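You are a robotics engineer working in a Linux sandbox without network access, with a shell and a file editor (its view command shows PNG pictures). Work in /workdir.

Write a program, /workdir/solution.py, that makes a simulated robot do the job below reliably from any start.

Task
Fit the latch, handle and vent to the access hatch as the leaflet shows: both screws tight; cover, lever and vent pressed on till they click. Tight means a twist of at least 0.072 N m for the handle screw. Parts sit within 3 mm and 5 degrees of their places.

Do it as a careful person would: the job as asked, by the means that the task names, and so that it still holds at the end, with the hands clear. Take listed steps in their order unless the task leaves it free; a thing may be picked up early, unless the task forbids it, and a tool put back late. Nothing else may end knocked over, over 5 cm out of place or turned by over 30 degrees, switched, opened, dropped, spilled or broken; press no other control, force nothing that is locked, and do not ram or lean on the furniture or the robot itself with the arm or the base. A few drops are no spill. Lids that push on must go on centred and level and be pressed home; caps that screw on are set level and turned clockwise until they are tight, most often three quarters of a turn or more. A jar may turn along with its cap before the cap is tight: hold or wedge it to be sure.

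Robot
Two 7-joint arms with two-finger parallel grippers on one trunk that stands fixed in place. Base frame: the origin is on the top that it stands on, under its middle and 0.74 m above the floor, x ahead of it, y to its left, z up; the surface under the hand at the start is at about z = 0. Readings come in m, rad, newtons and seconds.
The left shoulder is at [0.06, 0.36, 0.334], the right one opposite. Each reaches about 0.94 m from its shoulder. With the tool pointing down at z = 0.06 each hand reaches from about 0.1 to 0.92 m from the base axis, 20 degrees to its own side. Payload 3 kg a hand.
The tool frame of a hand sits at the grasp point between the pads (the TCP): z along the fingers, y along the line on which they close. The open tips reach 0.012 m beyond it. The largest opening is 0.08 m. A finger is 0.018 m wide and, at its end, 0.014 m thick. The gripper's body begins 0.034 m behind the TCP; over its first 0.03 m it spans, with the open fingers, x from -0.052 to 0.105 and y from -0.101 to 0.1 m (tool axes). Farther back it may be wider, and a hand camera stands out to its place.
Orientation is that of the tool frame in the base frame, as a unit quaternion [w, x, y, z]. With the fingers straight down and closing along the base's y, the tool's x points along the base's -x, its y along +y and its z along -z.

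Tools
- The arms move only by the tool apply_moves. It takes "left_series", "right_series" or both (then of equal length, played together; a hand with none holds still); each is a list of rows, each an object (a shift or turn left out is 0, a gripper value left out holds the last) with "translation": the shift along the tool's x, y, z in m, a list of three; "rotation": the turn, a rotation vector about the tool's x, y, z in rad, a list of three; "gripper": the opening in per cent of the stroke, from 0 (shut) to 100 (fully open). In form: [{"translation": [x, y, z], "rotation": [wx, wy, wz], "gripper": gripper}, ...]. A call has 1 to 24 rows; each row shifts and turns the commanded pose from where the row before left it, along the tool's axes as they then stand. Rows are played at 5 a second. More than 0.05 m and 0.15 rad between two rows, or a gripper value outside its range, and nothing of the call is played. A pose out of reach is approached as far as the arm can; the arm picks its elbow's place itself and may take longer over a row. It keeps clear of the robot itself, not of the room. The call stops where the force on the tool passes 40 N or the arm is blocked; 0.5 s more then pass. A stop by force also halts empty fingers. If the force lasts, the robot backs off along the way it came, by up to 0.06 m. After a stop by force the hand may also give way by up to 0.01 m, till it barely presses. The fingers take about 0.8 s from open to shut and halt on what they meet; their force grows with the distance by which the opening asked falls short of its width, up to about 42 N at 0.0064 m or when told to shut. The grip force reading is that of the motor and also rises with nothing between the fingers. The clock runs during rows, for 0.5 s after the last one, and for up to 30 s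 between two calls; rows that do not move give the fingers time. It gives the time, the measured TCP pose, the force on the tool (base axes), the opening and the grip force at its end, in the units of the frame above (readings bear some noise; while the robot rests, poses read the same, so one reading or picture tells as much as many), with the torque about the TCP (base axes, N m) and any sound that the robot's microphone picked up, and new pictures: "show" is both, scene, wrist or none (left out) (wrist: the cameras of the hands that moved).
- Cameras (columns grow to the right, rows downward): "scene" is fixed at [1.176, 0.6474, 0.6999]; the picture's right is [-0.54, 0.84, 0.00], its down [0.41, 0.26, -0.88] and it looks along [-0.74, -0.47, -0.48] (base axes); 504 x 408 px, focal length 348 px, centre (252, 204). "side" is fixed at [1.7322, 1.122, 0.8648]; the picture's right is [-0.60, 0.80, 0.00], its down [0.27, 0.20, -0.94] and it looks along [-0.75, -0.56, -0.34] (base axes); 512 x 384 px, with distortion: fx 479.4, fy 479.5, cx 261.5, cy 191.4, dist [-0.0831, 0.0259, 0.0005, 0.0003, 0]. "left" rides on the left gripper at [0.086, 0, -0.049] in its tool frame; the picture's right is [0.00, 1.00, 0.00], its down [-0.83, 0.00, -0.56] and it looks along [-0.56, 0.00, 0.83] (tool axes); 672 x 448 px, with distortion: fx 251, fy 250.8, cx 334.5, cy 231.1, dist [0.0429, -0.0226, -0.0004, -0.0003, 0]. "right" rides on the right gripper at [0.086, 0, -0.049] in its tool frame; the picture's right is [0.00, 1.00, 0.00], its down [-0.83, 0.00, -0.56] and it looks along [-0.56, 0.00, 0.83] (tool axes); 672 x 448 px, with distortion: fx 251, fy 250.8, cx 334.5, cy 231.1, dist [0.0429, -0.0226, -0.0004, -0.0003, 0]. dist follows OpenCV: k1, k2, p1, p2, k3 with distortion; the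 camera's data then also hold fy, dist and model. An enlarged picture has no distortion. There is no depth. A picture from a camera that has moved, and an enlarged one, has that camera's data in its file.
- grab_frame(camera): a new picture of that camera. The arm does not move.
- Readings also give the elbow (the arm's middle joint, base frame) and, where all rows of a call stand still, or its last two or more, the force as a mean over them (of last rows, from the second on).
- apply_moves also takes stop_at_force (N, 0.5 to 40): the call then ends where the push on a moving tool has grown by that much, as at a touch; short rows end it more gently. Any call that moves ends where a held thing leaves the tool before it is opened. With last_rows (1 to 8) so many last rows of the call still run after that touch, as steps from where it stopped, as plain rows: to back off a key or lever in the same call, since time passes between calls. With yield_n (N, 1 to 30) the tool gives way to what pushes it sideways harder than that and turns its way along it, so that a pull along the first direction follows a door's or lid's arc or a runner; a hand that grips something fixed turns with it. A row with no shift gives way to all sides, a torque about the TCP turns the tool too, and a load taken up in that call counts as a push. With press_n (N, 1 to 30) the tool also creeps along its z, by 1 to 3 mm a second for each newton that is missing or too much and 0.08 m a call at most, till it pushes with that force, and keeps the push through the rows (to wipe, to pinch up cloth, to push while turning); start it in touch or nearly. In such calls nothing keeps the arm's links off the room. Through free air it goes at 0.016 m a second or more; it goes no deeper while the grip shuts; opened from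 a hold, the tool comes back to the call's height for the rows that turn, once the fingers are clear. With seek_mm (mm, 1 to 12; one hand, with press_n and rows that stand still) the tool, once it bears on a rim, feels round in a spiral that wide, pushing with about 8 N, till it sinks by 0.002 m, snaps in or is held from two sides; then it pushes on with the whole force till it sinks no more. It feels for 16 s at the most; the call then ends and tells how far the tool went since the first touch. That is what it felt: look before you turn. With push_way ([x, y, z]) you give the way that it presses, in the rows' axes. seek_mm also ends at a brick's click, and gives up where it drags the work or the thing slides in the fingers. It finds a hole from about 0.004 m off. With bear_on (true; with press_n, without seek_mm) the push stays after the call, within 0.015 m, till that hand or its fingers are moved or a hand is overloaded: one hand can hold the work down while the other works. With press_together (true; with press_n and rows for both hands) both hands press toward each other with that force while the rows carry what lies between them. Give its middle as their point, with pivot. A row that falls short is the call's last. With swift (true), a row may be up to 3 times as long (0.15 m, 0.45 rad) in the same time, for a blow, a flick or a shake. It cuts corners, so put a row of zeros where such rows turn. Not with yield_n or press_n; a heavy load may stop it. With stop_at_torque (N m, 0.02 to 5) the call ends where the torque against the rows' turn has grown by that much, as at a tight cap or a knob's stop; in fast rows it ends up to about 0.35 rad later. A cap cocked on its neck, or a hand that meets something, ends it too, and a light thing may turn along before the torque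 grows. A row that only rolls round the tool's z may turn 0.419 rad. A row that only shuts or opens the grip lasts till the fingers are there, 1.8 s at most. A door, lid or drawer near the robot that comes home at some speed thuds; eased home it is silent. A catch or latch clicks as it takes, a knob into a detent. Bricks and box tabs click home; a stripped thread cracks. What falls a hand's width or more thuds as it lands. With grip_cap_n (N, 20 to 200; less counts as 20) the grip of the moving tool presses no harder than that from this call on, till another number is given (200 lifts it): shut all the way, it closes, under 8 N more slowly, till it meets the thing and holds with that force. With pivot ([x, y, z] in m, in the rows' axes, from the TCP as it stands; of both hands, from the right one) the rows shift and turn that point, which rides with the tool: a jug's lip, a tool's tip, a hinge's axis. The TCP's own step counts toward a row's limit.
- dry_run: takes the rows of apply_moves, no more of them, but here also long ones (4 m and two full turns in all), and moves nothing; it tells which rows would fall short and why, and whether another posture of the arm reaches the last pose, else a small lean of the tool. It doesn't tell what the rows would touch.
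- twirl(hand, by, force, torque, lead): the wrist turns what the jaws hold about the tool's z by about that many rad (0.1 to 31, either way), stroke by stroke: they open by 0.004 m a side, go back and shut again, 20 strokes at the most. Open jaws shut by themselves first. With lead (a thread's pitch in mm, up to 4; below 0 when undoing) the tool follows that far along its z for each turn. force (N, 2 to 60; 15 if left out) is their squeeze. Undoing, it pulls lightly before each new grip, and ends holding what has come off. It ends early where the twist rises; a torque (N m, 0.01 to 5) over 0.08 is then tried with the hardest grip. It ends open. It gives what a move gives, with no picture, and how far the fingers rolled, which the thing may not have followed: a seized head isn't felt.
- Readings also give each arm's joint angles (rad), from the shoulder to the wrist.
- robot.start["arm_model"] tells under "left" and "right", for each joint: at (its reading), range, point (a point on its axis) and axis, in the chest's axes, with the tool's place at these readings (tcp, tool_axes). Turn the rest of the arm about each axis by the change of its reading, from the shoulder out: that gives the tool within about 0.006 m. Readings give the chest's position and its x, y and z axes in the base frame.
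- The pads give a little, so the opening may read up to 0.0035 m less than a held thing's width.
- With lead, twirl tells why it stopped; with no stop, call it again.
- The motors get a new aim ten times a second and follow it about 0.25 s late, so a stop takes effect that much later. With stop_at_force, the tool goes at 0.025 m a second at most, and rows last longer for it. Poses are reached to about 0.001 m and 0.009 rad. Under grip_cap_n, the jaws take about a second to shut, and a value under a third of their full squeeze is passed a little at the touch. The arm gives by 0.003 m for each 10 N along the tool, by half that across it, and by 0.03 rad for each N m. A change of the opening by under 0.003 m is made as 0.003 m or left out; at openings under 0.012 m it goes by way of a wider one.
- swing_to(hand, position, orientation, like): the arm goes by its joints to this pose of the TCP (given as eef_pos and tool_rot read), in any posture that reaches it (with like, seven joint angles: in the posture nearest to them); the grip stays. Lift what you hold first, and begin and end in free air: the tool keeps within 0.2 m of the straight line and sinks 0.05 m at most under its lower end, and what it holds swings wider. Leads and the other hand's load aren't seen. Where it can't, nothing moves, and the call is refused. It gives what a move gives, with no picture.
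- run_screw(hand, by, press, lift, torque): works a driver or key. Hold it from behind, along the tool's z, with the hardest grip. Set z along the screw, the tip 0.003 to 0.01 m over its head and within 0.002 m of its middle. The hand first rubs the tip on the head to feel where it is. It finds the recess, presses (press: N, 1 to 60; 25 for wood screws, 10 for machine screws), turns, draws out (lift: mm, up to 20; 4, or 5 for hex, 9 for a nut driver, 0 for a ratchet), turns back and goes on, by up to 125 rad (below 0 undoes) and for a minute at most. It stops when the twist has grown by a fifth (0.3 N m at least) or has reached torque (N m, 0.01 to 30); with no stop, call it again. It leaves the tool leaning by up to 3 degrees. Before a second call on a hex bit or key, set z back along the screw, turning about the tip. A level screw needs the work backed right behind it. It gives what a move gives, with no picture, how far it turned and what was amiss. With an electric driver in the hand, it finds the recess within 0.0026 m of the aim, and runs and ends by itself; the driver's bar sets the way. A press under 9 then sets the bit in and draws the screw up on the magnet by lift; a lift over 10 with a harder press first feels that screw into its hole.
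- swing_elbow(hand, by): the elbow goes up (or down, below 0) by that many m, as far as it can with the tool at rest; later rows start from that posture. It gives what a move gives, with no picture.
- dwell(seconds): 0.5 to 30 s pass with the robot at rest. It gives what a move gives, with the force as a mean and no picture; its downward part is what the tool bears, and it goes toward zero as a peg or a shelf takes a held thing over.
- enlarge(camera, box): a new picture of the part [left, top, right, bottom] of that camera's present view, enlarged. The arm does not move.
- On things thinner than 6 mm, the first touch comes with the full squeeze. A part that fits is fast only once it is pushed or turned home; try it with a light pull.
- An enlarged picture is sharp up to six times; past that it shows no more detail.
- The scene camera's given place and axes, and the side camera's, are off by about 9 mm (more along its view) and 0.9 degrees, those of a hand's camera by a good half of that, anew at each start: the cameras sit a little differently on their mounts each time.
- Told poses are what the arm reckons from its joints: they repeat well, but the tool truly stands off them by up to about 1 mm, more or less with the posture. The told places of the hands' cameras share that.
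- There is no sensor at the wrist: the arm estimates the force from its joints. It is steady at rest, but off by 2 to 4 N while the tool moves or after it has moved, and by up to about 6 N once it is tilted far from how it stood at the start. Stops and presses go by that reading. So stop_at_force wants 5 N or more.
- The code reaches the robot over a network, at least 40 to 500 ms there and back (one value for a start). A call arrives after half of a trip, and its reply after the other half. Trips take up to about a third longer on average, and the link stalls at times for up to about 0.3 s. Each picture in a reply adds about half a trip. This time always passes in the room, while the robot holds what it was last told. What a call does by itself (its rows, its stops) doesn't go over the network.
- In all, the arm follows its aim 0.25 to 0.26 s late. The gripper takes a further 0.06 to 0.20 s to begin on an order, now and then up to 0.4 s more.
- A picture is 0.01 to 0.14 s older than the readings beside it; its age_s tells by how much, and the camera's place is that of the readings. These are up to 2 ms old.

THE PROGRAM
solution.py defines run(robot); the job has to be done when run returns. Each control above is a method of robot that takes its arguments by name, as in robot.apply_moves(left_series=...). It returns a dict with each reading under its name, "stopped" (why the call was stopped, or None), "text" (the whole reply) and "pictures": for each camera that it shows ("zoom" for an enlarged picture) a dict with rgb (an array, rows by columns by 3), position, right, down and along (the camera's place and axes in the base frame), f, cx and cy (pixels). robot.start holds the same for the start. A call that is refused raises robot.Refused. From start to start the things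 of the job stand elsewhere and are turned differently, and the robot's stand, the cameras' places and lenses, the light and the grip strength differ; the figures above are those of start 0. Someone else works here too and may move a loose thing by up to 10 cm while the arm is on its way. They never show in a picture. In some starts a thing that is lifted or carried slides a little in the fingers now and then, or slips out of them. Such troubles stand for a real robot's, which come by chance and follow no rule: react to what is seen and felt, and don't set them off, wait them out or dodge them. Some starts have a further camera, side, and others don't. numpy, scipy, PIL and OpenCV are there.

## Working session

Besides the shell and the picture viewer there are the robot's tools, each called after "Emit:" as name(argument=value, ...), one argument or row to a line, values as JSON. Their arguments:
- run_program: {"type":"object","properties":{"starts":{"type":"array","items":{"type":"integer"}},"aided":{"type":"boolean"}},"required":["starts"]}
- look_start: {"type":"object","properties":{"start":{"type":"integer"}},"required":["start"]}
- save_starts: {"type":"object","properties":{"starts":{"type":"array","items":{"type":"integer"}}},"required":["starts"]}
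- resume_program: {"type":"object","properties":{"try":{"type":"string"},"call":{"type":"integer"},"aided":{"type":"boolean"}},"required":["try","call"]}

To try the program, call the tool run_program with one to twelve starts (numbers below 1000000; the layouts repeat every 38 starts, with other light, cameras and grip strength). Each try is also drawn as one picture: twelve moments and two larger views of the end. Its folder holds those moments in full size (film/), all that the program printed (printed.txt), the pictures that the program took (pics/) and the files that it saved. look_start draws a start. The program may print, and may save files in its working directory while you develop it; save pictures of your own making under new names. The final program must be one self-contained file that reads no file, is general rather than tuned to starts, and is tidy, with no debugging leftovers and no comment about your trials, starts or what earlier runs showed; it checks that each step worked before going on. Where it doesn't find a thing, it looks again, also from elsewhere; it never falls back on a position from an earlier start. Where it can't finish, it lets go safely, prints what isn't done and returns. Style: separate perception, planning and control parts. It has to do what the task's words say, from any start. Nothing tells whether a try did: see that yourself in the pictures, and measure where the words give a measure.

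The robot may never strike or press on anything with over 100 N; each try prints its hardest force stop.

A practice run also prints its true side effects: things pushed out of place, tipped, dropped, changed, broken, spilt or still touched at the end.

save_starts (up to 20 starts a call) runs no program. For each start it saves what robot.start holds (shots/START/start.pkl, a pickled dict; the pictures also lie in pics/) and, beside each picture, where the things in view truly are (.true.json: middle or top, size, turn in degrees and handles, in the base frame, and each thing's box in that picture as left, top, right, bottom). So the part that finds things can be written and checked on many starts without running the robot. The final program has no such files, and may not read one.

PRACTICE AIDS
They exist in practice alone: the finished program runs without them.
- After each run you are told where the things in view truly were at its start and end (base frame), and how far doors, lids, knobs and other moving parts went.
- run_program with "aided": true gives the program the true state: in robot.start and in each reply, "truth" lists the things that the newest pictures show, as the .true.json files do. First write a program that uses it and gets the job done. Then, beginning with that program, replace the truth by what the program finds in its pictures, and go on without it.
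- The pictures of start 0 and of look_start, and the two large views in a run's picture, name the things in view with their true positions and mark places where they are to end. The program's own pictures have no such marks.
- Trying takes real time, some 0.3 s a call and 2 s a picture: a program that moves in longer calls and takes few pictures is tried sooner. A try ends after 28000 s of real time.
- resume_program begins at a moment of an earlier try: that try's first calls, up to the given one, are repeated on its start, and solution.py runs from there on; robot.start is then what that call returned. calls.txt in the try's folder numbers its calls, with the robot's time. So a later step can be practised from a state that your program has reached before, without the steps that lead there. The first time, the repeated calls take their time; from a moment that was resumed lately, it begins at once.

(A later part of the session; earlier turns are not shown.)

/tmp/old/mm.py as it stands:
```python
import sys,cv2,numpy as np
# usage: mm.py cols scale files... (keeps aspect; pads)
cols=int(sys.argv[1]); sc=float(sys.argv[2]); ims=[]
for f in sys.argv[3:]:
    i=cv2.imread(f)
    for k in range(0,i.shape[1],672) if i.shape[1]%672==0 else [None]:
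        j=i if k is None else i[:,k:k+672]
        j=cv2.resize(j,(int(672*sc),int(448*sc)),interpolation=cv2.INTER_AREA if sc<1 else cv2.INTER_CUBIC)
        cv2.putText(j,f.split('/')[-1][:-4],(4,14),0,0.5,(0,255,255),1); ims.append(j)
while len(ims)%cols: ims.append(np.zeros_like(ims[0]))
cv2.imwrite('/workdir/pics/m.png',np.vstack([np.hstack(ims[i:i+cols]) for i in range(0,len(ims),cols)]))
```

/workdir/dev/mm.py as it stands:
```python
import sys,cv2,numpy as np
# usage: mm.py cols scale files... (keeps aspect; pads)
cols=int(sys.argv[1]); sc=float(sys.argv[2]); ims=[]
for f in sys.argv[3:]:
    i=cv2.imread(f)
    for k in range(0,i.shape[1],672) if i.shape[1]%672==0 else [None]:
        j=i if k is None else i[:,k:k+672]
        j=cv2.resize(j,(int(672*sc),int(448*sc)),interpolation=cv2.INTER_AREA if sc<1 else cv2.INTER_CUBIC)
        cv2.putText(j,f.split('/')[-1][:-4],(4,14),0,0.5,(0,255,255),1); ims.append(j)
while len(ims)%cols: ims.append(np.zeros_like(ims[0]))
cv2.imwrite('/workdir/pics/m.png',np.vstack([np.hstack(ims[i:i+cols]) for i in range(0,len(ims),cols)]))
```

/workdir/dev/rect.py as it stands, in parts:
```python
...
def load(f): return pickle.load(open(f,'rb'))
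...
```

View /workdir/pics/m.png

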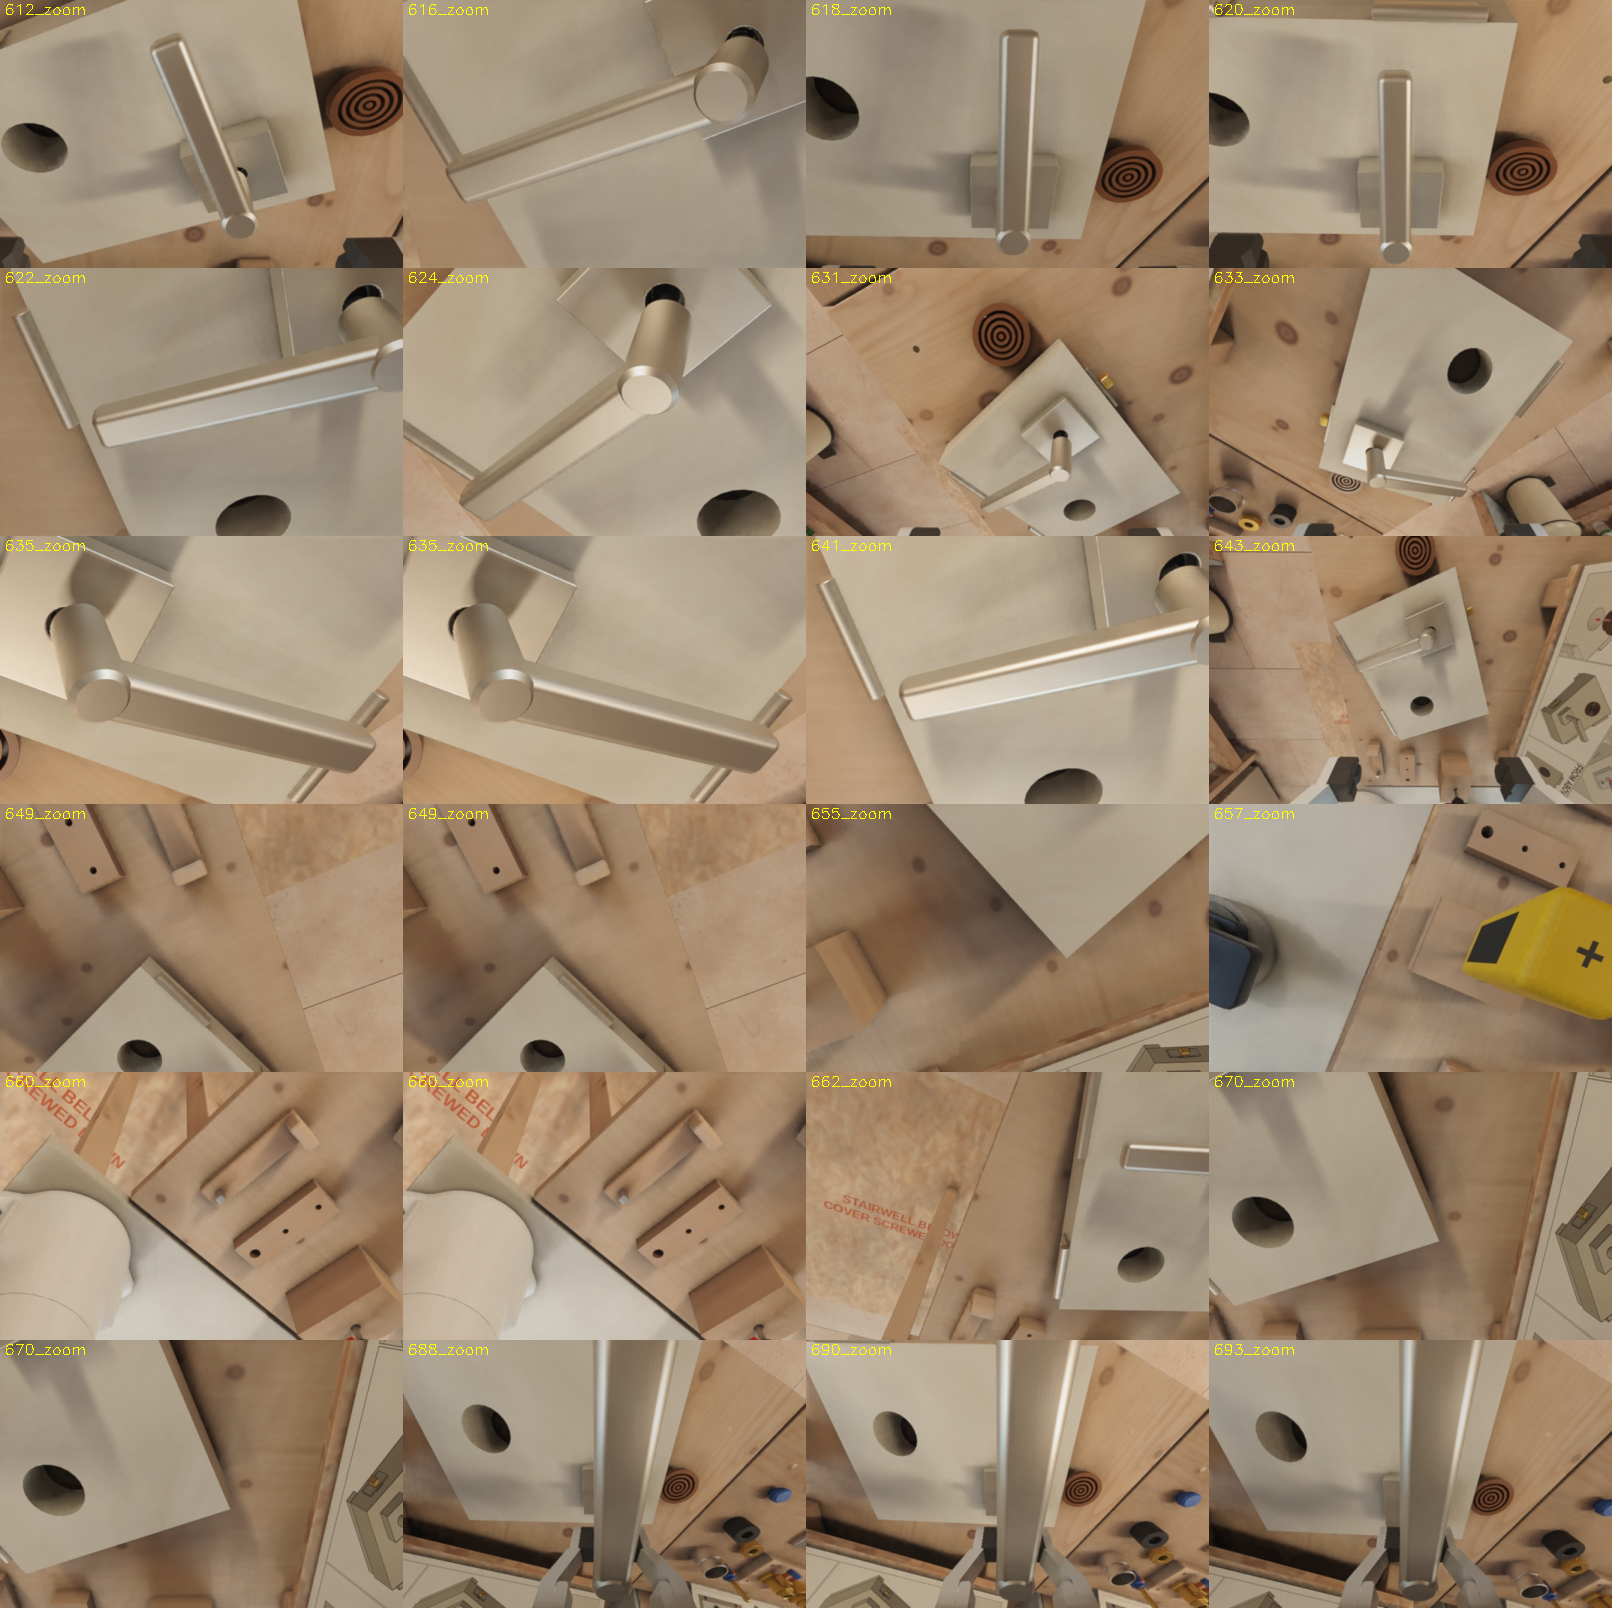

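```bash
cd /workdir && P=runs/048_start421/pics; F=$(ls $P/*_zoom.png | awk -F/ '{split($NF,a,"_"); if (a[1]+0>=676 && a[1]+0<=790) print a[1], $0}' | sort -n | cut -d' ' -f2); echo $F | wc -w;  python dev/mm.py 5 0.48 $(echo $F | cut -d' ' -f1-40); python -c "
import json
d=json.load(open('$P/688_zoom.json')); print(d.keys()); print({k:v for k,v in d.items() if k in('t','time','age_s')})"
```

```text
43
dict_keys(['position', 'right', 'down', 'along', 'f', 'cx', 'cy', 'age_s'])
{'age_s': 0.044}
```

View /workdir/pics/m.png

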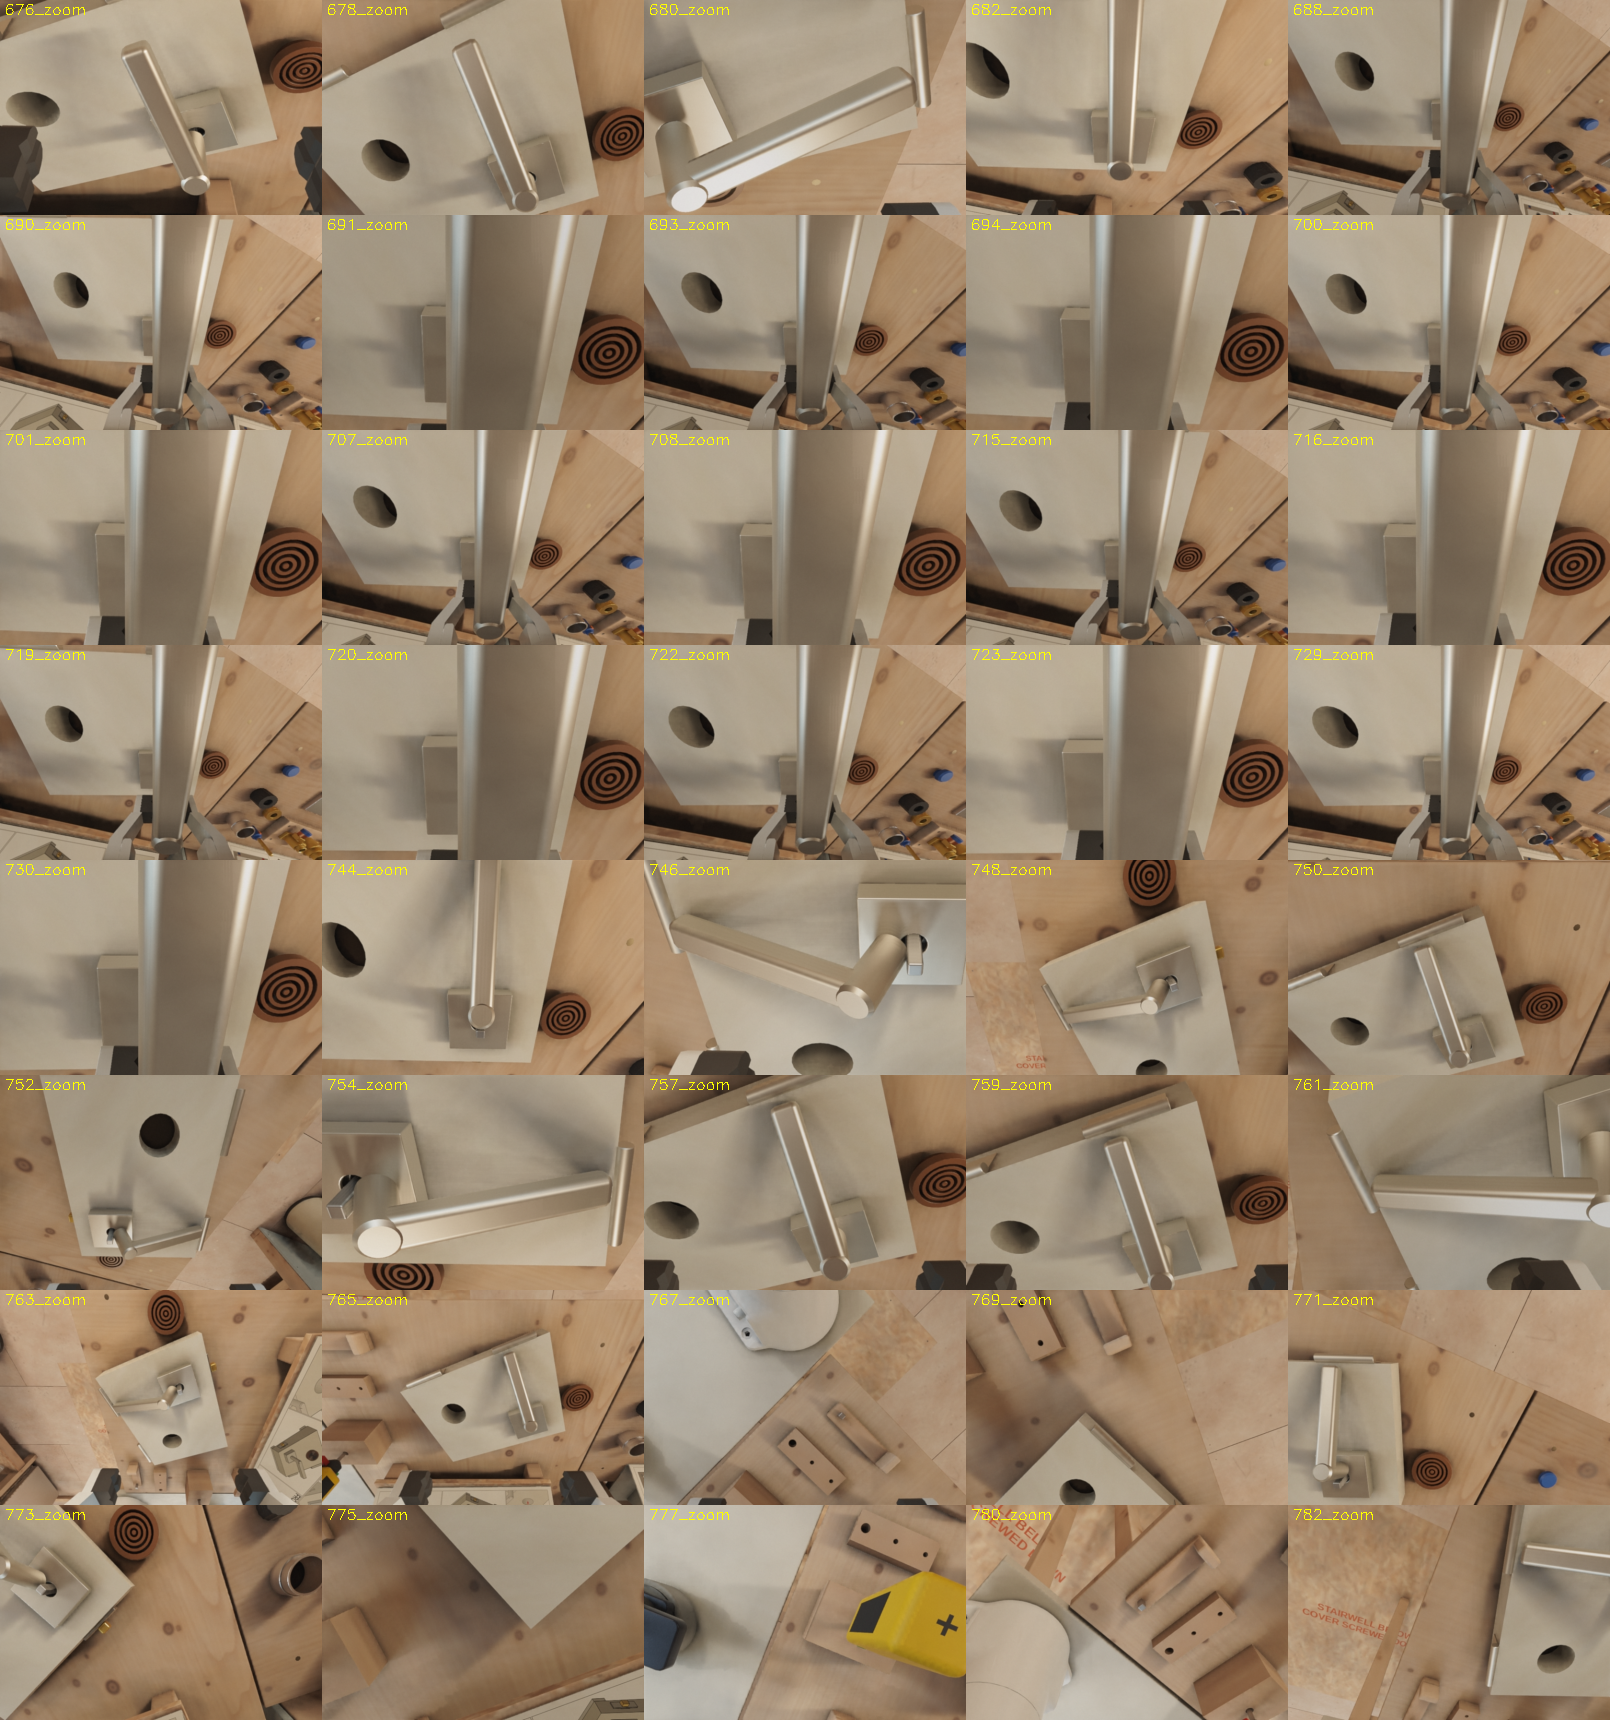

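```bash
cd /workdir && P=runs/048_start421/pics; python dev/mm.py 3 0.8 $P/{680,682,688,693,715,729,744,746,754}_zoom.png; cat dev/t93.py; cat dev/t95.py
```

```text
import sys,glob,json,cv2,numpy as np
# top-down rectified crops of a point in all zooms of a run
d='/workdir/runs/'+sys.argv[1]+'/pics/'; P=np.array(list(map(float,sys.argv[2:5]))); yaw=np.radians(float(sys.argv[5])); R=0.012; N=110; out=[]
ax=np.array([np.cos(yaw),np.sin(yaw),0]); ay=np.array([-np.sin(yaw),np.cos(yaw),0])
for f in sorted(glob.glob(d+'*_zoom.json')):
    c=json.load(open(f)); c=c.get('camera',c)
    pos,r,dn,al=[np.array(c[k]) for k in('position','right','down','along')]
    g=np.linspace(-R,R,N); W=P+g[None,:,None]*ax-g[:,None,None]*ay-pos
    z=W@al; u=c['f']*(W@r)/z+c['cx']; v=c['f']*(W@dn)/z+c['cy']
    if z.min()<.03 or u.min()<0 or v.min()<0 or u.max()>671 or v.max()>447 or c['f']/z.mean()<2500: continue
    im=cv2.remap(cv2.imread(f[:-4]+'png'),u.astype('f4'),v.astype('f4'),cv2.INTER_CUBIC); im=cv2.convertScaleAbs(im,alpha=1.4)
    cv2.putText(im,f.split('/')[-1][:-10],(2,11),0,.4,(0,255,255),1); out.append(im)
while len(out)%13: out.append(0*out[0])
cv2.imwrite('/workdir/pics/m.png',np.vstack([np.hstack(out[i:i+13]) for i in range(0,len(out),13)])); print(len(out))
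import sys,glob,json,numpy as np
# where close zooms look (bench level)
d='/workdir/runs/'+sys.argv[1]+'/pics/'; out=[]
for f in sorted(glob.glob(d+'*_zoom.json'),key=lambda f:int(f.split('/')[-1][:-10])):
    n=int(f.split('/')[-1][:-10])
    if not int(sys.argv[2])<=n<=int(sys.argv[3]): continue
    c=json.load(open(f)); c=c.get('camera',c); pos,r,dn,al=[np.array(c[k]) for k in('position','right','down','along')]
    ray=al+r*(336-c['cx'])/c['f']+dn*(224-c['cy'])/c['f']; t=(0.003-pos[2])/ray[2]; P=pos+t*ray
    if c['f']/t>6000: out.append('%d(%.0f,%.0f)'%(n,P[0]*1e3,P[1]*1e3))
print(' '.join(out))
```

View /workdir/pics/m.png

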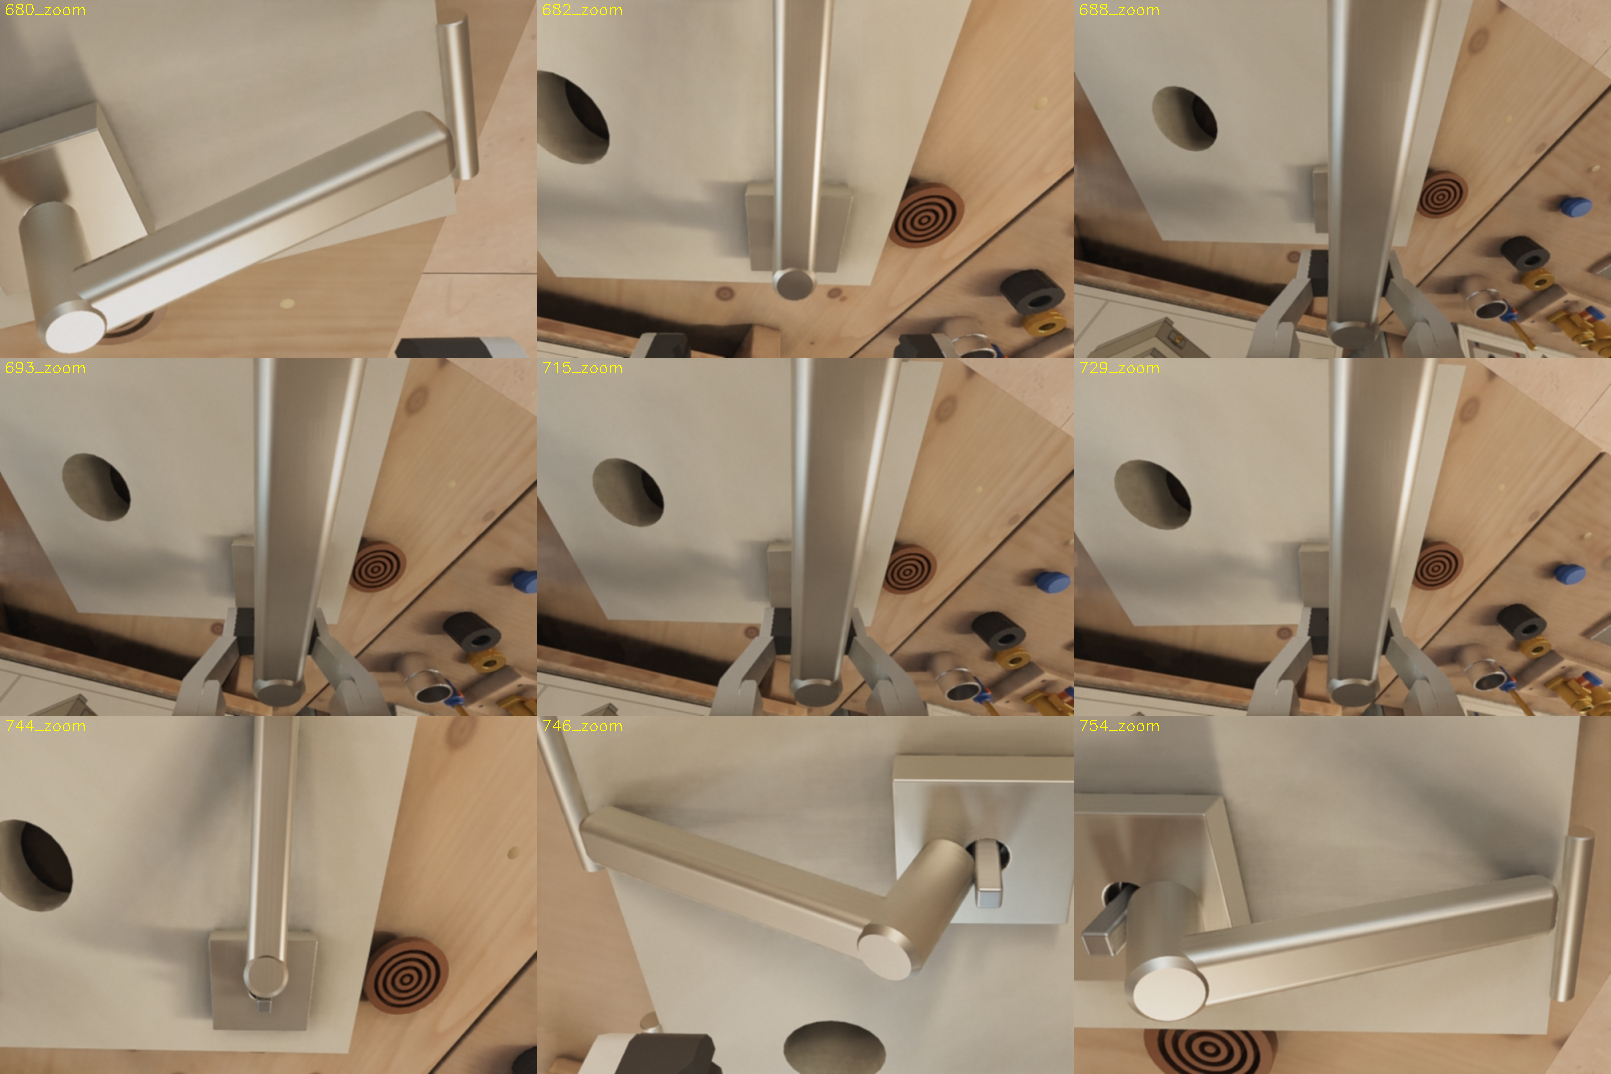

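```bash
cd /workdir && grep -n "LEVER\|lever" src/*.py | grep -v "^src/j_job\|^src/h_sight\|^src/i_hand\|^src/c_search" | cut -c1-200; cat src/c_perception.py
```

```text
src/b_parts.py:83:def lever_shape():
src/b_parts.py:115:LEVER = Kind("lever", lever_shape(), [((0, 0, 10), EX, 20, 2), ((0, 0, 18), EY, 20, 2)]
src/b_parts.py:133:    ("lever", LEVER, SPINDLE_AXIS @ flat(0, 0, 70 * MM, -90 * DEG), (0, 0, 5), (0, 0, -20)),
src/b_parts.py:138:    """The blocks that hold driver, spindle and lever. The origin is on the bench under the driver."""
src/f_moves.py:15:    most = {SCREW: 60 if is_last_resort else 45, LEVER: 15}.get(kind, 0 if kind.is_round else 30)
src/f_moves.py:71:    """The pose near the given one in which the lever rests on the spindle before it is pressed on."""
src/f_moves.py:87:    kind = {SCREW: PLATE, COVER: PLATE, LEVER: COVER}.get(part.kind)
src/f_moves.py:100:    """Whether tools at these poses in the lever's frame hold it by the neck from above, and so can press it on."""
src/f_moves.py:105:    """The accesses to a part's seat, with their costs. The lever can also wait there for a better grip."""
src/f_moves.py:109:    if part.kind is LEVER:


# ======================================================================================
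# Perception: pictures and model matching
# ======================================================================================

class Picture:
    """A picture without distortion. Its true place is the told one times the mount's error."""

    def __init__(self, data, mount=None):
        self.rgb = np.ascontiguousarray(data["rgb"])
        self.focal, self.centre = data["f"], np.array([data["cx"], data["cy"]])
        if "dist" in data:
            matrix = np.array([[data["f"], 0, data["cx"]], [0, data["fy"], data["cy"]], [0, 0, 1]])
            plain = np.array([[data["f"], 0, data["cx"]], [0, data["f"], data["cy"]], [0, 0, 1]])
            self.rgb = cv2.undistort(self.rgb, matrix, np.array(data["dist"], float), None, plain)
        self.centre = self.centre - 0.5
        axes = Rotation.from_matrix(np.column_stack([data["right"], data["down"], data["along"]])).as_matrix()
        self.told = frame(data["position"], axes)
        self.mount = np.eye(4) if mount is None else mount
        self.size = np.array(self.rgb.shape[1::-1])
        self.in_the_way = []
        self.tones = cv2.GaussianBlur(tones_of(self.rgb), (0, 0), 0.7)

    @property
    def pose(self):
        return self.told @ self.mount

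    def edges(self):
        return edge_pixels(self)

    def project(self, points, pose=None):
        local = apply(inverse(self.pose if pose is None else pose), points)
        depth = np.maximum(local[..., 2], 1e-3)
        return self.centre + self.focal * local[..., :2] / depth[..., None], depth

    def shows(self, pixels, margin=3):
        return np.all((pixels > margin) & (pixels < self.size - 1 - margin), -1)

    def ray(self, pixels):
        pixels = np.asarray(pixels, float)
        local = np.concatenate([(pixels - self.centre) / self.focal, np.ones(pixels.shape[:-1] + (1,))], -1)
        return unit(local) @ self.pose[:3, :3].T


def tones_of(rgb):
    """Brightness and two hues on a logarithmic scale, so that steps do not depend on the light."""
    log = np.log(rgb.astype(np.float32) + 12)
    mixing = np.array([[0.3, 0.5, 0.2], [1, 0, -1], [-0.5, 1, -0.5]], np.float32)
    return log @ mixing.T


def sample(image, pixels):
    """The image's values at an array of pixels (..., 2)."""
    shape = pixels.shape[:-1]
    points = pixels.reshape(-1, 2).astype(np.float32)
    width = 1024
    padded = np.zeros((-(-max(len(points), 1) // width) * width, 2), np.float32)
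    padded[:len(points)] = points
    values = cv2.remap(image, padded.reshape(-1, width, 2), None, cv2.INTER_LINEAR, borderMode=cv2.BORDER_REPLICATE)
    return values.reshape((-1,) + image.shape[2:])[:len(points)].reshape(shape + image.shape[2:])


def hidden(points, eye, solids, grow=0.0):
    """Which points are hidden from the eye. Unless it is grown, a solid does not hide what lies in it."""
    blocked = np.zeros(len(points), bool)
    if not len(points):
        return blocked
    middle = points.mean(0)
    spread = np.linalg.norm(points - middle, axis=1).max()
    sight = eye - middle
    for is_round, pose, half in solids:
        offset = pose[:3, 3] - middle
        nearest = np.clip(offset @ sight / (sight @ sight), 0, 1) * sight
        if np.linalg.norm(offset - nearest) > spread + np.linalg.norm(half) + grow:
            continue
        start = (points - pose[:3, 3]) @ pose[:3, :3]
        way = (eye - points) @ pose[:3, :3]
        way[np.abs(way) < 1e-9] = 1e-9
        size = half + grow
        ends = np.sort([(-size - start) / way, (size - start) / way], 0)
        enter, leave = ends[0].max(1), ends[1].min(1)
        if is_round:
            a, b = np.sum(way[:, :2] ** 2, 1), np.sum(start[:, :2] * way[:, :2], 1)
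            root = np.sqrt(np.maximum(b * b - a * (np.sum(start[:, :2] ** 2, 1) - size[0] ** 2), 0))
            enter, leave = np.maximum(enter, (-b - root) / a), np.minimum(leave, (-b + root) / a)
        crossing = (enter < leave) & (leave > 0) & (enter < 1)
        blocked |= crossing if grow else crossing & ~is_inside(is_round, half + 0.3 * MM, start)
    return blocked


def visible_edges(shape, eye):
    """The edge points seen from an eye in the shape's frame: points, tangents, darker sides, weights."""
    points, tangents, first, second, darker, radius, weights = shape.columns()
    sight = unit(eye - points)
    facing_first, facing_second = np.sum(sight * first, 1), np.sum(sight * second, 1)
    outline = facing_first * facing_second < 0
    across = unit(np.cross(tangents, sight))
    across *= np.sign(np.sum(across * (first + second), 1))[:, None]
    points = points + radius[:, None] * np.where(outline[:, None], across, unit(first + second))
    crease = np.select([radius < 1.1 * MM, radius < 2.2 * MM], [1.0, 0.3], 0.0)
    weights = weights * np.where(outline, 1.0, crease * (np.maximum(facing_first, facing_second) > 0.12))
    weights = weights * np.linalg.norm(np.cross(tangents, sight), axis=1)
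    keep = weights > 0.05
    keep[keep] = ~hidden(points[keep], eye, shape.solids)
    return points[keep], tangents[keep], darker[keep], weights[keep]


class EdgeMatches:
    """For each edge point of a shape that a picture shows, the picture's edges near it."""

    FAINT = 0.022

    def __init__(self, picture, camera, shape, pose, reach, blockers):
        eye = camera[:3, 3]
        points, tangents, darker, weights = visible_edges(shape, apply(inverse(pose), eye))
        points, tangents, darker = apply(pose, points), tangents @ pose[:3, :3].T, darker @ pose[:3, :3].T
        pixels, depth = picture.project(points, camera)
        keep = picture.shows(pixels)
        keep[keep] = ~hidden(points[keep], eye, blockers, -0.5 * MM)
        keep[keep] = ~hidden(points[keep], eye, picture.in_the_way, 0.8 * MM)
        self.share = weights[keep].sum() / max(weights.sum(), 1e-9)
        self.points, self.weights, self.pixels = points[keep], weights[keep], pixels[keep]
        self.scale = picture.focal / (np.median(depth[keep]) if keep.any() else 1.0)
        along = unit(picture.project(self.points + tangents[keep] * 1e-4, camera)[0] - self.pixels)
        self.normals = along[:, ::-1] * (-1, 1)
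        toward_dark = picture.project(self.points + darker[keep] * 1e-4, camera)[0] - self.pixels
        polarity = np.sign(np.sum(toward_dark * self.normals, 1)) * np.any(darker[keep] != 0, 1)
        axial = -np.sum(self.normals * (self.pixels - picture.centre), 1) / picture.focal
        self.slopes = np.column_stack([self.normals, axial]) @ camera[:3, :3].T * (picture.focal / depth[keep])[:, None]
        self.find_edges(picture, along, polarity, max(reach * self.scale, 3.0),
                        np.clip(shape.spacing * self.scale / 4, 0.7, 3.0))

    def find_edges(self, picture, along, polarity, reach, width):
        steps = np.arange(-math.ceil(reach) - 2, math.ceil(reach) + 3, dtype=float)
        lines = self.pixels[:, None] + steps[:, None] * self.normals[:, None]
        profile = sum(sample(picture.tones, lines + side * width * along[:, None]) for side in (-1, 0, 1)) / 3
        slope = (profile[:, 2:] - profile[:, :-2]) / 2
        strength = np.linalg.norm(slope, axis=2)
        strength[slope[:, :, 0] * polarity[:, None] > 0] = 0
        before, peak, after = strength[:, :-2], strength[:, 1:-1], strength[:, 2:]
        is_peak = (peak > before) & (peak >= after) & picture.shows(lines[:, 2:-2], 1)
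        self.offsets = steps[2:-2] + np.where(is_peak, (before - after) / np.minimum(
            2 * (before + after - 2 * peak), -1e-9), 0)
        self.strength = np.where(is_peak, peak, 0)
        self.belief = self.strength ** 2 / (self.strength ** 2 + self.FAINT ** 2)

    def pull(self, expected, blur):
        """Where each point's edge most likely lies, and how sure that is."""
        near = self.belief * np.exp(-0.5 * ((self.offsets - expected[:, None]) / blur) ** 2)
        votes = near * np.sqrt(self.strength) + 1e-12
        best = near.max(1)
        return np.sum(votes * self.offsets, 1) / votes.sum(1), best / (best + 0.15)

    def support(self, blur):
        """The weighted count of the points that have an edge at their place, and of all points."""
        best = np.max(self.belief * np.exp(-0.5 * (self.offsets / blur) ** 2), 1)
        return float(best @ self.weights), float(self.weights.sum())


def twist_slopes(matches, pivot):
    """How the matches' pixels move with a shift and a turn about the pivot, in the pivot's axes."""
    axes = pivot[:3, :3]
    return np.hstack([matches.slopes @ axes, np.cross(matches.points - pivot[:3, 3], matches.slopes) @ axes])


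def twisted(pivot, twist):
    """The motion that a twist about the pivot stands for."""
    return pivot @ frame(twist[:3], rotation_of(twist[3:])) @ inverse(pivot)


def spread(x, y, z, roll, pitch, yaw):
    """How far a pose may be off: three shifts in millimetres and three turns in degrees."""
    return np.maximum([x * MM, y * MM, z * MM, roll * DEG, pitch * DEG, yaw * DEG], 1e-6)


class Fit:
    """Refines a shape's pose on pictures, and with mount_spread also the error of the camera's mount.

    The pose moves about the pivot, as far as its spread allows. Each place from which the
    pictures were taken may be off by what the arm's readings are.
    """

    ARM_ERROR = spread(0.4, 0.4, 0.4, 0.05, 0.05, 0.05)
    FINEST = 0.15 * MM
    # The edge points of one picture err together, so they count as no more than so many.
    INDEPENDENT = 16

    def __init__(self, pictures, shape, pose, pose_spread, reach, blockers=(), pivot=None, mount_spread=None, start=0):
        self.pictures, self.shape, self.blockers, self.first_pose = pictures, shape, blockers, pose
        self.pivot = frame(apply(pose, shape.corners().mean(0))) if pivot is None else pivot
        places = [tuple(np.round(p.told[:3, 3] / (3 * MM))) for p in pictures]
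        self.stations = [sorted(set(places)).index(place) for place in places]
        count = len(set(places))
        spreads = [pose_spread, np.full(6, 1e-6) if mount_spread is None else mount_spread]
        self.stiffness = np.concatenate(spreads + [self.ARM_ERROR if count > 1 else np.full(6, 1e-6)] * count) ** -2.0
        self.state = np.zeros(len(self.stiffness))
        self.state[:6] = start
        self.information = np.diag(self.stiffness)
        while reach > 0.5 * MM:
            self.improve(reach, reach / 2.5)
            reach /= 2.5
        self.improve(0.5 * MM, 0.4 * MM)
        final = self.matches(1 * MM)
        counts = np.array([m.support(max(1.0, 0.35 * MM * m.scale)) for m in final])
        found, self.count = counts.sum(0)
        self.score, self.evidence = found / max(self.count, 8), found - 0.5 * self.count
        self.share = max(m.share for m in final)
        self.merit = self.score * min(1.0, 0.4 + self.share)

    @property
    def pose(self):
        return rigid(twisted(self.pivot, self.state[:6]) @ self.first_pose)

    @property
    def mount_change(self):
        return twisted(np.eye(4), self.state[6:12])

    def camera(self, index):
        own = self.state[12 + 6 * self.stations[index]:][:6]
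        return self.pictures[index].pose @ self.mount_change @ twisted(np.eye(4), own)

    def matches(self, reach):
        return [EdgeMatches(p, self.camera(i), self.shape, self.pose, reach, self.blockers)
                for i, p in enumerate(self.pictures)]

    def improve(self, reach, next_reach):
        matches = self.matches(reach)
        slopes = []
        for i, m in enumerate(matches):
            rows = np.zeros((len(m.points), len(self.state)))
            rows[:, :6] = twist_slopes(m, moved(self.pivot, self.pivot[:3, :3] @ self.state[:3]))
            rows[:, 6:12] = rows[:, 12 + 6 * self.stations[i]:][:, :6] = -twist_slopes(m, self.camera(i))
            slopes.append(rows)
        step = np.zeros(len(self.state))
        for blur in np.geomspace(reach / 2, max(next_reach / 2.5, self.FINEST), 5):
            self.information, pull = np.diag(self.stiffness), -self.stiffness * self.state
            for m, rows in zip(matches, slopes):
                width = max(blur * m.scale, 1.0)
                target, sure = m.pull(rows @ step, width)
                weights = sure * m.weights * min(1.0, self.INDEPENDENT / max(m.weights.sum(), 1)) / (0.6 * width) ** 2
                self.information += rows.T @ (rows * weights[:, None])
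                pull += rows.T @ (weights * target)
            step = np.linalg.solve(self.information, pull)
        self.state += step
```

```bash
cd /workdir && sed -n 78,175p src/b_parts.py; sed -n 1,135p src/f_moves.py
```

```text
    shape = Shape(0.8).cylinder(9, (0, 1.5), rims=(-1,)).cylinder(9, (0.5, 3.9), radius=1.3, rims=(1,))
    shape.ring((0, 0, 4), 7.1, dark=0).ring((0, 0, 4), 5.8, dark=0)
    return shape.cylinder(4.8, (-22.1, 0), radius=0.9, rims=(-1,))


def lever_shape():
    shape = Shape(2).cylinder(20, (1.2, 42.8)).cylinder(16, (0, 44.8), drawn=False)
    shape.ring((0, 0, 44.8), 16, dark=0).ring((0, 0, 0), 18, -1, 0).square((0, 0, 0), (8.8, 8.8), -EZ)
    shape.box((0, 111.6), (-8.9, 8.9), (30.2, 43.3), 3.2)
    for side in (1, -1):
        shape.square((59.6, 0, 36.75 + 6.55 * side), (99.2, 13), side * EZ, 0, 0.3)
        shape.square((59.6, 8.9 * side, 36.75), (99.2, 8.3), side * EY, 0, 0.3)
    return shape


def driver_shape():
    """Its origin is the tip of the bit."""
    shape = Shape(3).box((-20.9, 20.9), (-20.9, 20.9), (112.5, 220.7), 6.2).cylinder(28.6, (94.5, 113), rims=(-1,))
    for side in (1, -1):
        shape.square((20.9 * side, 0, 158.5), (25.8, 64), side * EX)
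    shape.cylinder(6.7, (0, 87), rims=()).cylinder(18, (86, 95), drawn=False)
    return shape.box((-3, 3), (-21, 31), (99, 110), drawn=False)


HATCH = Kind("hatch", hatch_shape())
LATCH = Kind("latch", latch_shape(), [((0, 43, 9.2), EX, 20, -4.5), ((0, 25, 9.2), EZ, 18.4, -4.5),
                                      ((0, 26, 9.2), EX, 20, -4.5), *(((x, 58.8, 9.2), EY, 3, 2) for x in (-21, 21))],
             ups=(EZ, -EZ, (0.972, -0.236, 0), (-0.972, -0.236, 0)))
SPINDLE = Kind("spindle", Shape(1.5).box((-3.9, 3.9), (-3.9, 3.9), (-36, 36), 0.8),
               [((0, 0, 27), EY, 8, 1.5), ((0, 0, 0), EY, 8, 1)], turns=4, ups=(EX,), others=[turn(EX, math.pi)])
CASSETTE = Kind("cassette", cassette_shape(), [((0, 0, 4.75), EY, 24, -0.5), ((0, 0, 4.75), EZ, 9.5, 0)],
                is_round=True, ups=(EZ, EX), others=[shift(z=9.5 * MM) @ turn(EX, math.pi)])
PLATE = Kind("plate", plate_shape(), [((0, 0, 4.9), EY, 52, -1.5), ((0, 0, 4.9), EX, 52, -1.5)], turns=2,
             ups=(EZ, -EZ, EX, EY))
SCREW = Kind("screw", screw_shape(), [((0, 0, 1.7), EY, 9, 2.5), ((0, 0, -9.1), (-0.116, 0, 0.993), 26.6, 2)],
             is_round=True, ups=((0.993, 0, 0.116), EX))
COVER = Kind("cover", cover_shape(), [((0, 0, 7.4), EY, 59, -3.5)], turns=4, ups=(EZ, -EZ, EX))
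LEVER = Kind("lever", lever_shape(), [((0, 0, 10), EX, 20, 2), ((0, 0, 18), EY, 20, 2)]
             + [((x, 0, 36.75), *across) for x in (38, 23, 56, 76) for across in ((EY, 18, -1.5), (EZ, 13.1, -3))]
             + [((0, 0, 22.4), EZ, 44.8, 0)],
             ups=(EY, -EY, -EZ))
VENT = Kind("vent", vent_shape(), [((0, 0, 16.3), EY, 58, -0.5)], is_round=True, ups=(EZ, -EZ))
DRIVER = Kind("driver", driver_shape(), [((0, 0, 192), EY, 41.8, 9)])

# Where each part goes, in the leaflet's order: its place in the hatch's frame, how far short of
# that place the fingers let go of it, and the straight way by which it gets that far.
Seat = collections.namedtuple("Seat", "name kind home short way")
SEATS = [Seat(name, kind, home, np.array(short) * MM, np.array(way) * MM) for name, kind, home, short, way in (
    ("latch", LATCH, shift(-62 * MM, 37.7 * MM, 23.5 * MM), (0, 27, 0), (0, -58, 0)),
    ("spindle", SPINDLE, SPINDLE_AXIS @ shift(z=54 * MM), (0, 0, 0), (0, 0, -42)),
    ("cassette", CASSETTE, SPINDLE_AXIS @ shift(z=42 * MM), (0, 0, 9.3), (0, 0, -43)),
    ("rose plate", PLATE, SPINDLE_AXIS @ shift(z=52.5 * MM), (0, 0, 0), (0, 0, -42)),
    ("first screw", SCREW, SPINDLE_AXIS @ shift(-SCREW_PITCH, 0, 62.3 * MM), (0, 0, 9.5), (0, 0, -20)),
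    ("second screw", SCREW, SPINDLE_AXIS @ shift(SCREW_PITCH, 0, 62.3 * MM), (0, 0, 9.5), (0, 0, -20)),
    ("rose cover", COVER, SPINDLE_AXIS @ shift(z=55 * MM), (0, 0, 1), (0, 0, -39)),
    ("lever", LEVER, SPINDLE_AXIS @ flat(0, 0, 70 * MM, -90 * DEG), (0, 0, 5), (0, 0, -20)),
    ("vent", VENT, VENT_AXIS @ shift(z=43 * MM), (0, 0, 2), (0, 0, -15)))]


def holders_shape():
    """The blocks that hold driver, spindle and lever. The origin is on the bench under the driver."""
    shape = Shape(2.5).box((-52.7, 52.7), (-35, 35), (0, 70)).ring((0, 0, 70), 11)
    shape.box((-45, 71), (101.3, 141.3), (0, 20)).ring((-32, 121.3, 20), 12.5)
    shape.ring((10, 121.3, 20), 6.5).ring((52, 121.3, 20), 6.5)
    shape.box((-25, 94), (188.2, 217.8), (0, 12), 2.5).box((82.3, 94), (188.2, 217.8), (9, 42), 2.5)
    return shape.box((-14.4, -6.6), (199, 206.8), (12, 28), 0.5).finish()


def leaflet_shape():
    """The leaflet on its stand, seen from the same origin as the holders."""
    shape = Shape().box((18, 452), (-330, -100), (58, 74), drawn=False)
    for xs in ((24, 62), (406, 444)):
        shape.box(xs, (-330, -115), (0, 60), drawn=False)
    return shape.box((21, 449), (-373, -43), (195, 211), drawn=False, rotation=rotations(EX, -54 * DEG))


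def surroundings_shape():
    """The bench, and with room to spare what stands beside the work."""
    shape = Shape().box((-900, 1500), (-900, 900), (-100, 0), drawn=False)
    shape.box((10, 462), (-560, -285), (0, 350), drawn=False)
    return shape.box((575, 1100), (-900, -80), (0, 900), drawn=False).box((600, 1100), (-80, 270), (0, 60), drawn=False)


def landmarks_shape():
    """What shows the bench from afar: the holders, the driver in its holder and the leaflet."""
    shape, page = holders_shape(), Shape(12).box((26, 446), (-353, -47), (196, 200), rotation=rotations(EX, -54 * DEG))
    shape.edges = np.vstack([shape.edges, DRIVER.shape.edges, page.edges])
    shape.solids += DRIVER.shape.solids + page.solids
    return shape


PLATE_IN_RECESS = plate_shape().square((0, 0, 2.5), (53.2, 53.2), dark=0).finish()
SCREW_HOLE = Shape(0.8).ring((0, 0, 0), 6).cylinder(5, (-3, -2), drawn=False).finish()
HOLDERS = holders_shape()
LANDMARKS = landmarks_shape()
LEAFLET = leaflet_shape()
SURROUNDINGS = surroundings_shape()
DRIVER_IN_HOLDER = shift(z=6 * MM)


# ======================================================================================
# Planning: getting a part from where it lies to its seat
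# ======================================================================================

# How far above its place a part may be let go where the fingertips would touch first.
RAISES = (0, 1 * MM, 2.5 * MM)
# A screw is led as deep into its hole as the fingertips allow, since it may tip over as it drops.
SCREW_RAISES = (-3.5 * MM, -2 * MM, -1 * MM, *RAISES, 4.5 * MM)


def nudges(kind, is_last_resort):
    """The nudges that the part will follow, the smallest first."""
    most = {SCREW: 60 if is_last_resort else 45, LEVER: 15}.get(kind, 0 if kind.is_round else 30)
    shifts = [0] if kind is SPINDLE else [0, -12 * MM, 12 * MM, -24 * MM, 24 * MM]
    pairs = itertools.product(np.arange(-most, most + 1, 15) * DEG, shifts)
    return sorted(pairs, key=lambda nudge: abs(nudge[0]) + 25 * abs(nudge[1]))


def sources(hand, part, without=()):
    """The accesses to a loose part that leave room for the hand, the plainest first."""
    for nudge in nudges(part.kind, hand.world.cramps > 3):
        for play in (8 * MM,) if any(nudge) else (8 * MM, 4 * MM):
            access = Access(hand, part.kind, part.pose, play, [part, *without], nudge=nudge)
            if access.usable.any():
                yield access


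def holds_after_nudge(hand, unturned):
    """How a nudged part may sit in the fingers: more or less turned into line, and slid along them."""
    (kind, held), along = hand.load, unit(np.cross(hand.pose[2, :3], EY))
    holds = [moved(blend(held, unturned, share), along * slid * MM)
             for share in (0, 0.5, 1) for slid in (0, -6, 6, -12, 12)]
    pads = Solids(hand_shape(hand.opening + 3 * MM).solids[:4])
    return list(itertools.compress(holds, pads.gaps(Solids(kind.shape.solids), holds).min(1) > -1.5 * MM))


def release_pose(world, part):
    return world.hatch.pose @ moved(part.seat.home, part.seat.short)


def seated_like(world, part, pose):
    """The pose of the part at its seat that is most like the given one."""
    return min((world.hatch.pose @ part.seat.home @ copy for copy in part.kind.symmetries),
               key=lambda home: difference(home, pose)[1])


def misfit(world, part, pose):
    """How far a part at that pose is beside its way into the seat, how far short of home, and by what angle."""
    home, way = seated_like(world, part, pose), world.hatch.pose[:3, :3] @ unit(part.seat.way)
    offset = apply(pose, part.kind.middle) - apply(home, part.kind.middle)
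    angle = angle_between(pose[:3, 2], home[:3, 2]) if part.kind.is_round else difference(pose, home)[1]
    return np.linalg.norm(np.cross(offset, way)), -offset @ way, angle


def may_be_at_seat(world, part):
    if part.pose is None:
        seat = place_of(world.hatch.pose @ part.seat.home)
        return part.last_place is None or np.linalg.norm((part.last_place - seat)[:2]) < 0.06
    aside, out, angle = misfit(world, part, part.pose)
    return aside < 6 * MM and -6 * MM < out < 0.04 and angle < 20 * DEG


def is_on_spindle(world, pose):
    aside = (place_of(pose) - place_of(world.hatch.pose @ SPINDLE_AXIS))[:2]
    return np.linalg.norm(aside) < 8 * MM and pose[2, 2] > 0.9


def drooping_like(world, pose):
    """The pose near the given one in which the lever rests on the spindle before it is pressed on."""
    quarters = round(yaw_of(inverse(world.hatch.pose) @ pose) / (90 * DEG))
    return world.hatch.pose @ SPINDLE_AXIS @ flat(0, 0, 71 * MM, quarters * 90 * DEG) @ turn(EY, 6 * DEG)


def has_room(world, part, pose):
    """Whether the part can be at that pose without being inside another thing."""
    return Solids(world.solids([part])).gaps(Solids(part.kind.shape.solids), [pose]).min() > -3 * MM


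def has_shifted(kind, before, after, tolerance):
    return np.linalg.norm(apply(before, kind.corners) - apply(after, kind.corners), axis=1).max() > tolerance


def anchor_of(world, part):
    """The thing that shows best where the part's seat is."""
    kind = {SCREW: PLATE, COVER: PLATE, LEVER: COVER}.get(part.kind)
    return next((other for other in world.parts if other.kind is kind), world.hatch)


def can_lead(hand, kind, grasps):
    """With which grasps a part can be led into its seat. For the camera, a screw must point past its own head."""
    if kind is not SCREW:
        return grasps.widths > 5 * MM
    cosines = unit(grasps.poses[:, :3] @ hand.TOLD_MOUNT[:, 3])[:, 2]
    return (cosines < math.cos(13 * DEG)) & (cosines > math.cos(65 * DEG)) & (grasps.widths < 15 * MM)


def holds_neck(poses):
    """Whether tools at these poses in the lever's frame hold it by the neck from above, and so can press it on."""
    return (np.hypot(poses[..., 0, 3], poses[..., 1, 3]) < 9 * MM) & (poses[..., 2, 2] < -math.cos(25 * DEG))


def seat_accesses(hand, part, without=(), grasps=None, raised=0.0):
    """The accesses to a part's seat, with their costs. The lever can also wait there for a better grip."""
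    grasps, world = grasps or grasps_of(part.kind), hand.world
    pose, way = moved(release_pose(world, part), EZ * raised), world.hatch.pose[:3, :3] @ part.seat.way
    options = [(0, 0, can_lead(hand, part.kind, grasps))]
    if part.kind is LEVER:
        waiting = [(4, 0, ~holds_neck(grasps.poses))] + [(7, yaw, True) for yaw in (90, 180, 270)]
        is_waiting = part.pose is not None and is_on_spindle(world, part.pose)
        options = [(0, 0, holds_neck(grasps.poses))] + [(cost + 10 * is_waiting, *rest) for cost, *rest in waiting]
    return [(cost, Access(hand, part.kind, pose @ turn(EZ, yaw * DEG), 5 * MM, [part, *without], way, grasps, wanted))
            for cost, yaw, wanted in options]


def plan_delivery(hand, part):
    """The reach by which the part that the hand holds gets to its seat."""
    for raised in SCREW_RAISES if part.kind is SCREW else RAISES:
        transfer = best_transfer(Choice(seat_accesses(hand, part, (), Grasps.in_use(hand), raised)))
        if transfer:
            return transfer[1]
    return None


def still_serves(hand, part, reach, tool):
    """Whether a reach to a part's seat can be used with the tool at another pose, as the part is held by now."""
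    distance, angle = difference(inverse(reach.held), inverse(hand.load[1]))
    return distance < 5 * MM and angle < 10 * DEG and hand.space(reach.opening, [part]).hand_gaps([tool])[0] > -1 * MM


def plan_leaving(hand, part, pose, way=-0.03 * EZ):
    """The cost and the reach by which the part that the hand holds gets to a pose."""
    for raised in RAISES:
        access = Access(hand, part.kind, moved(pose, EZ * raised), 5 * MM, [part], way, Grasps.in_use(hand))
```

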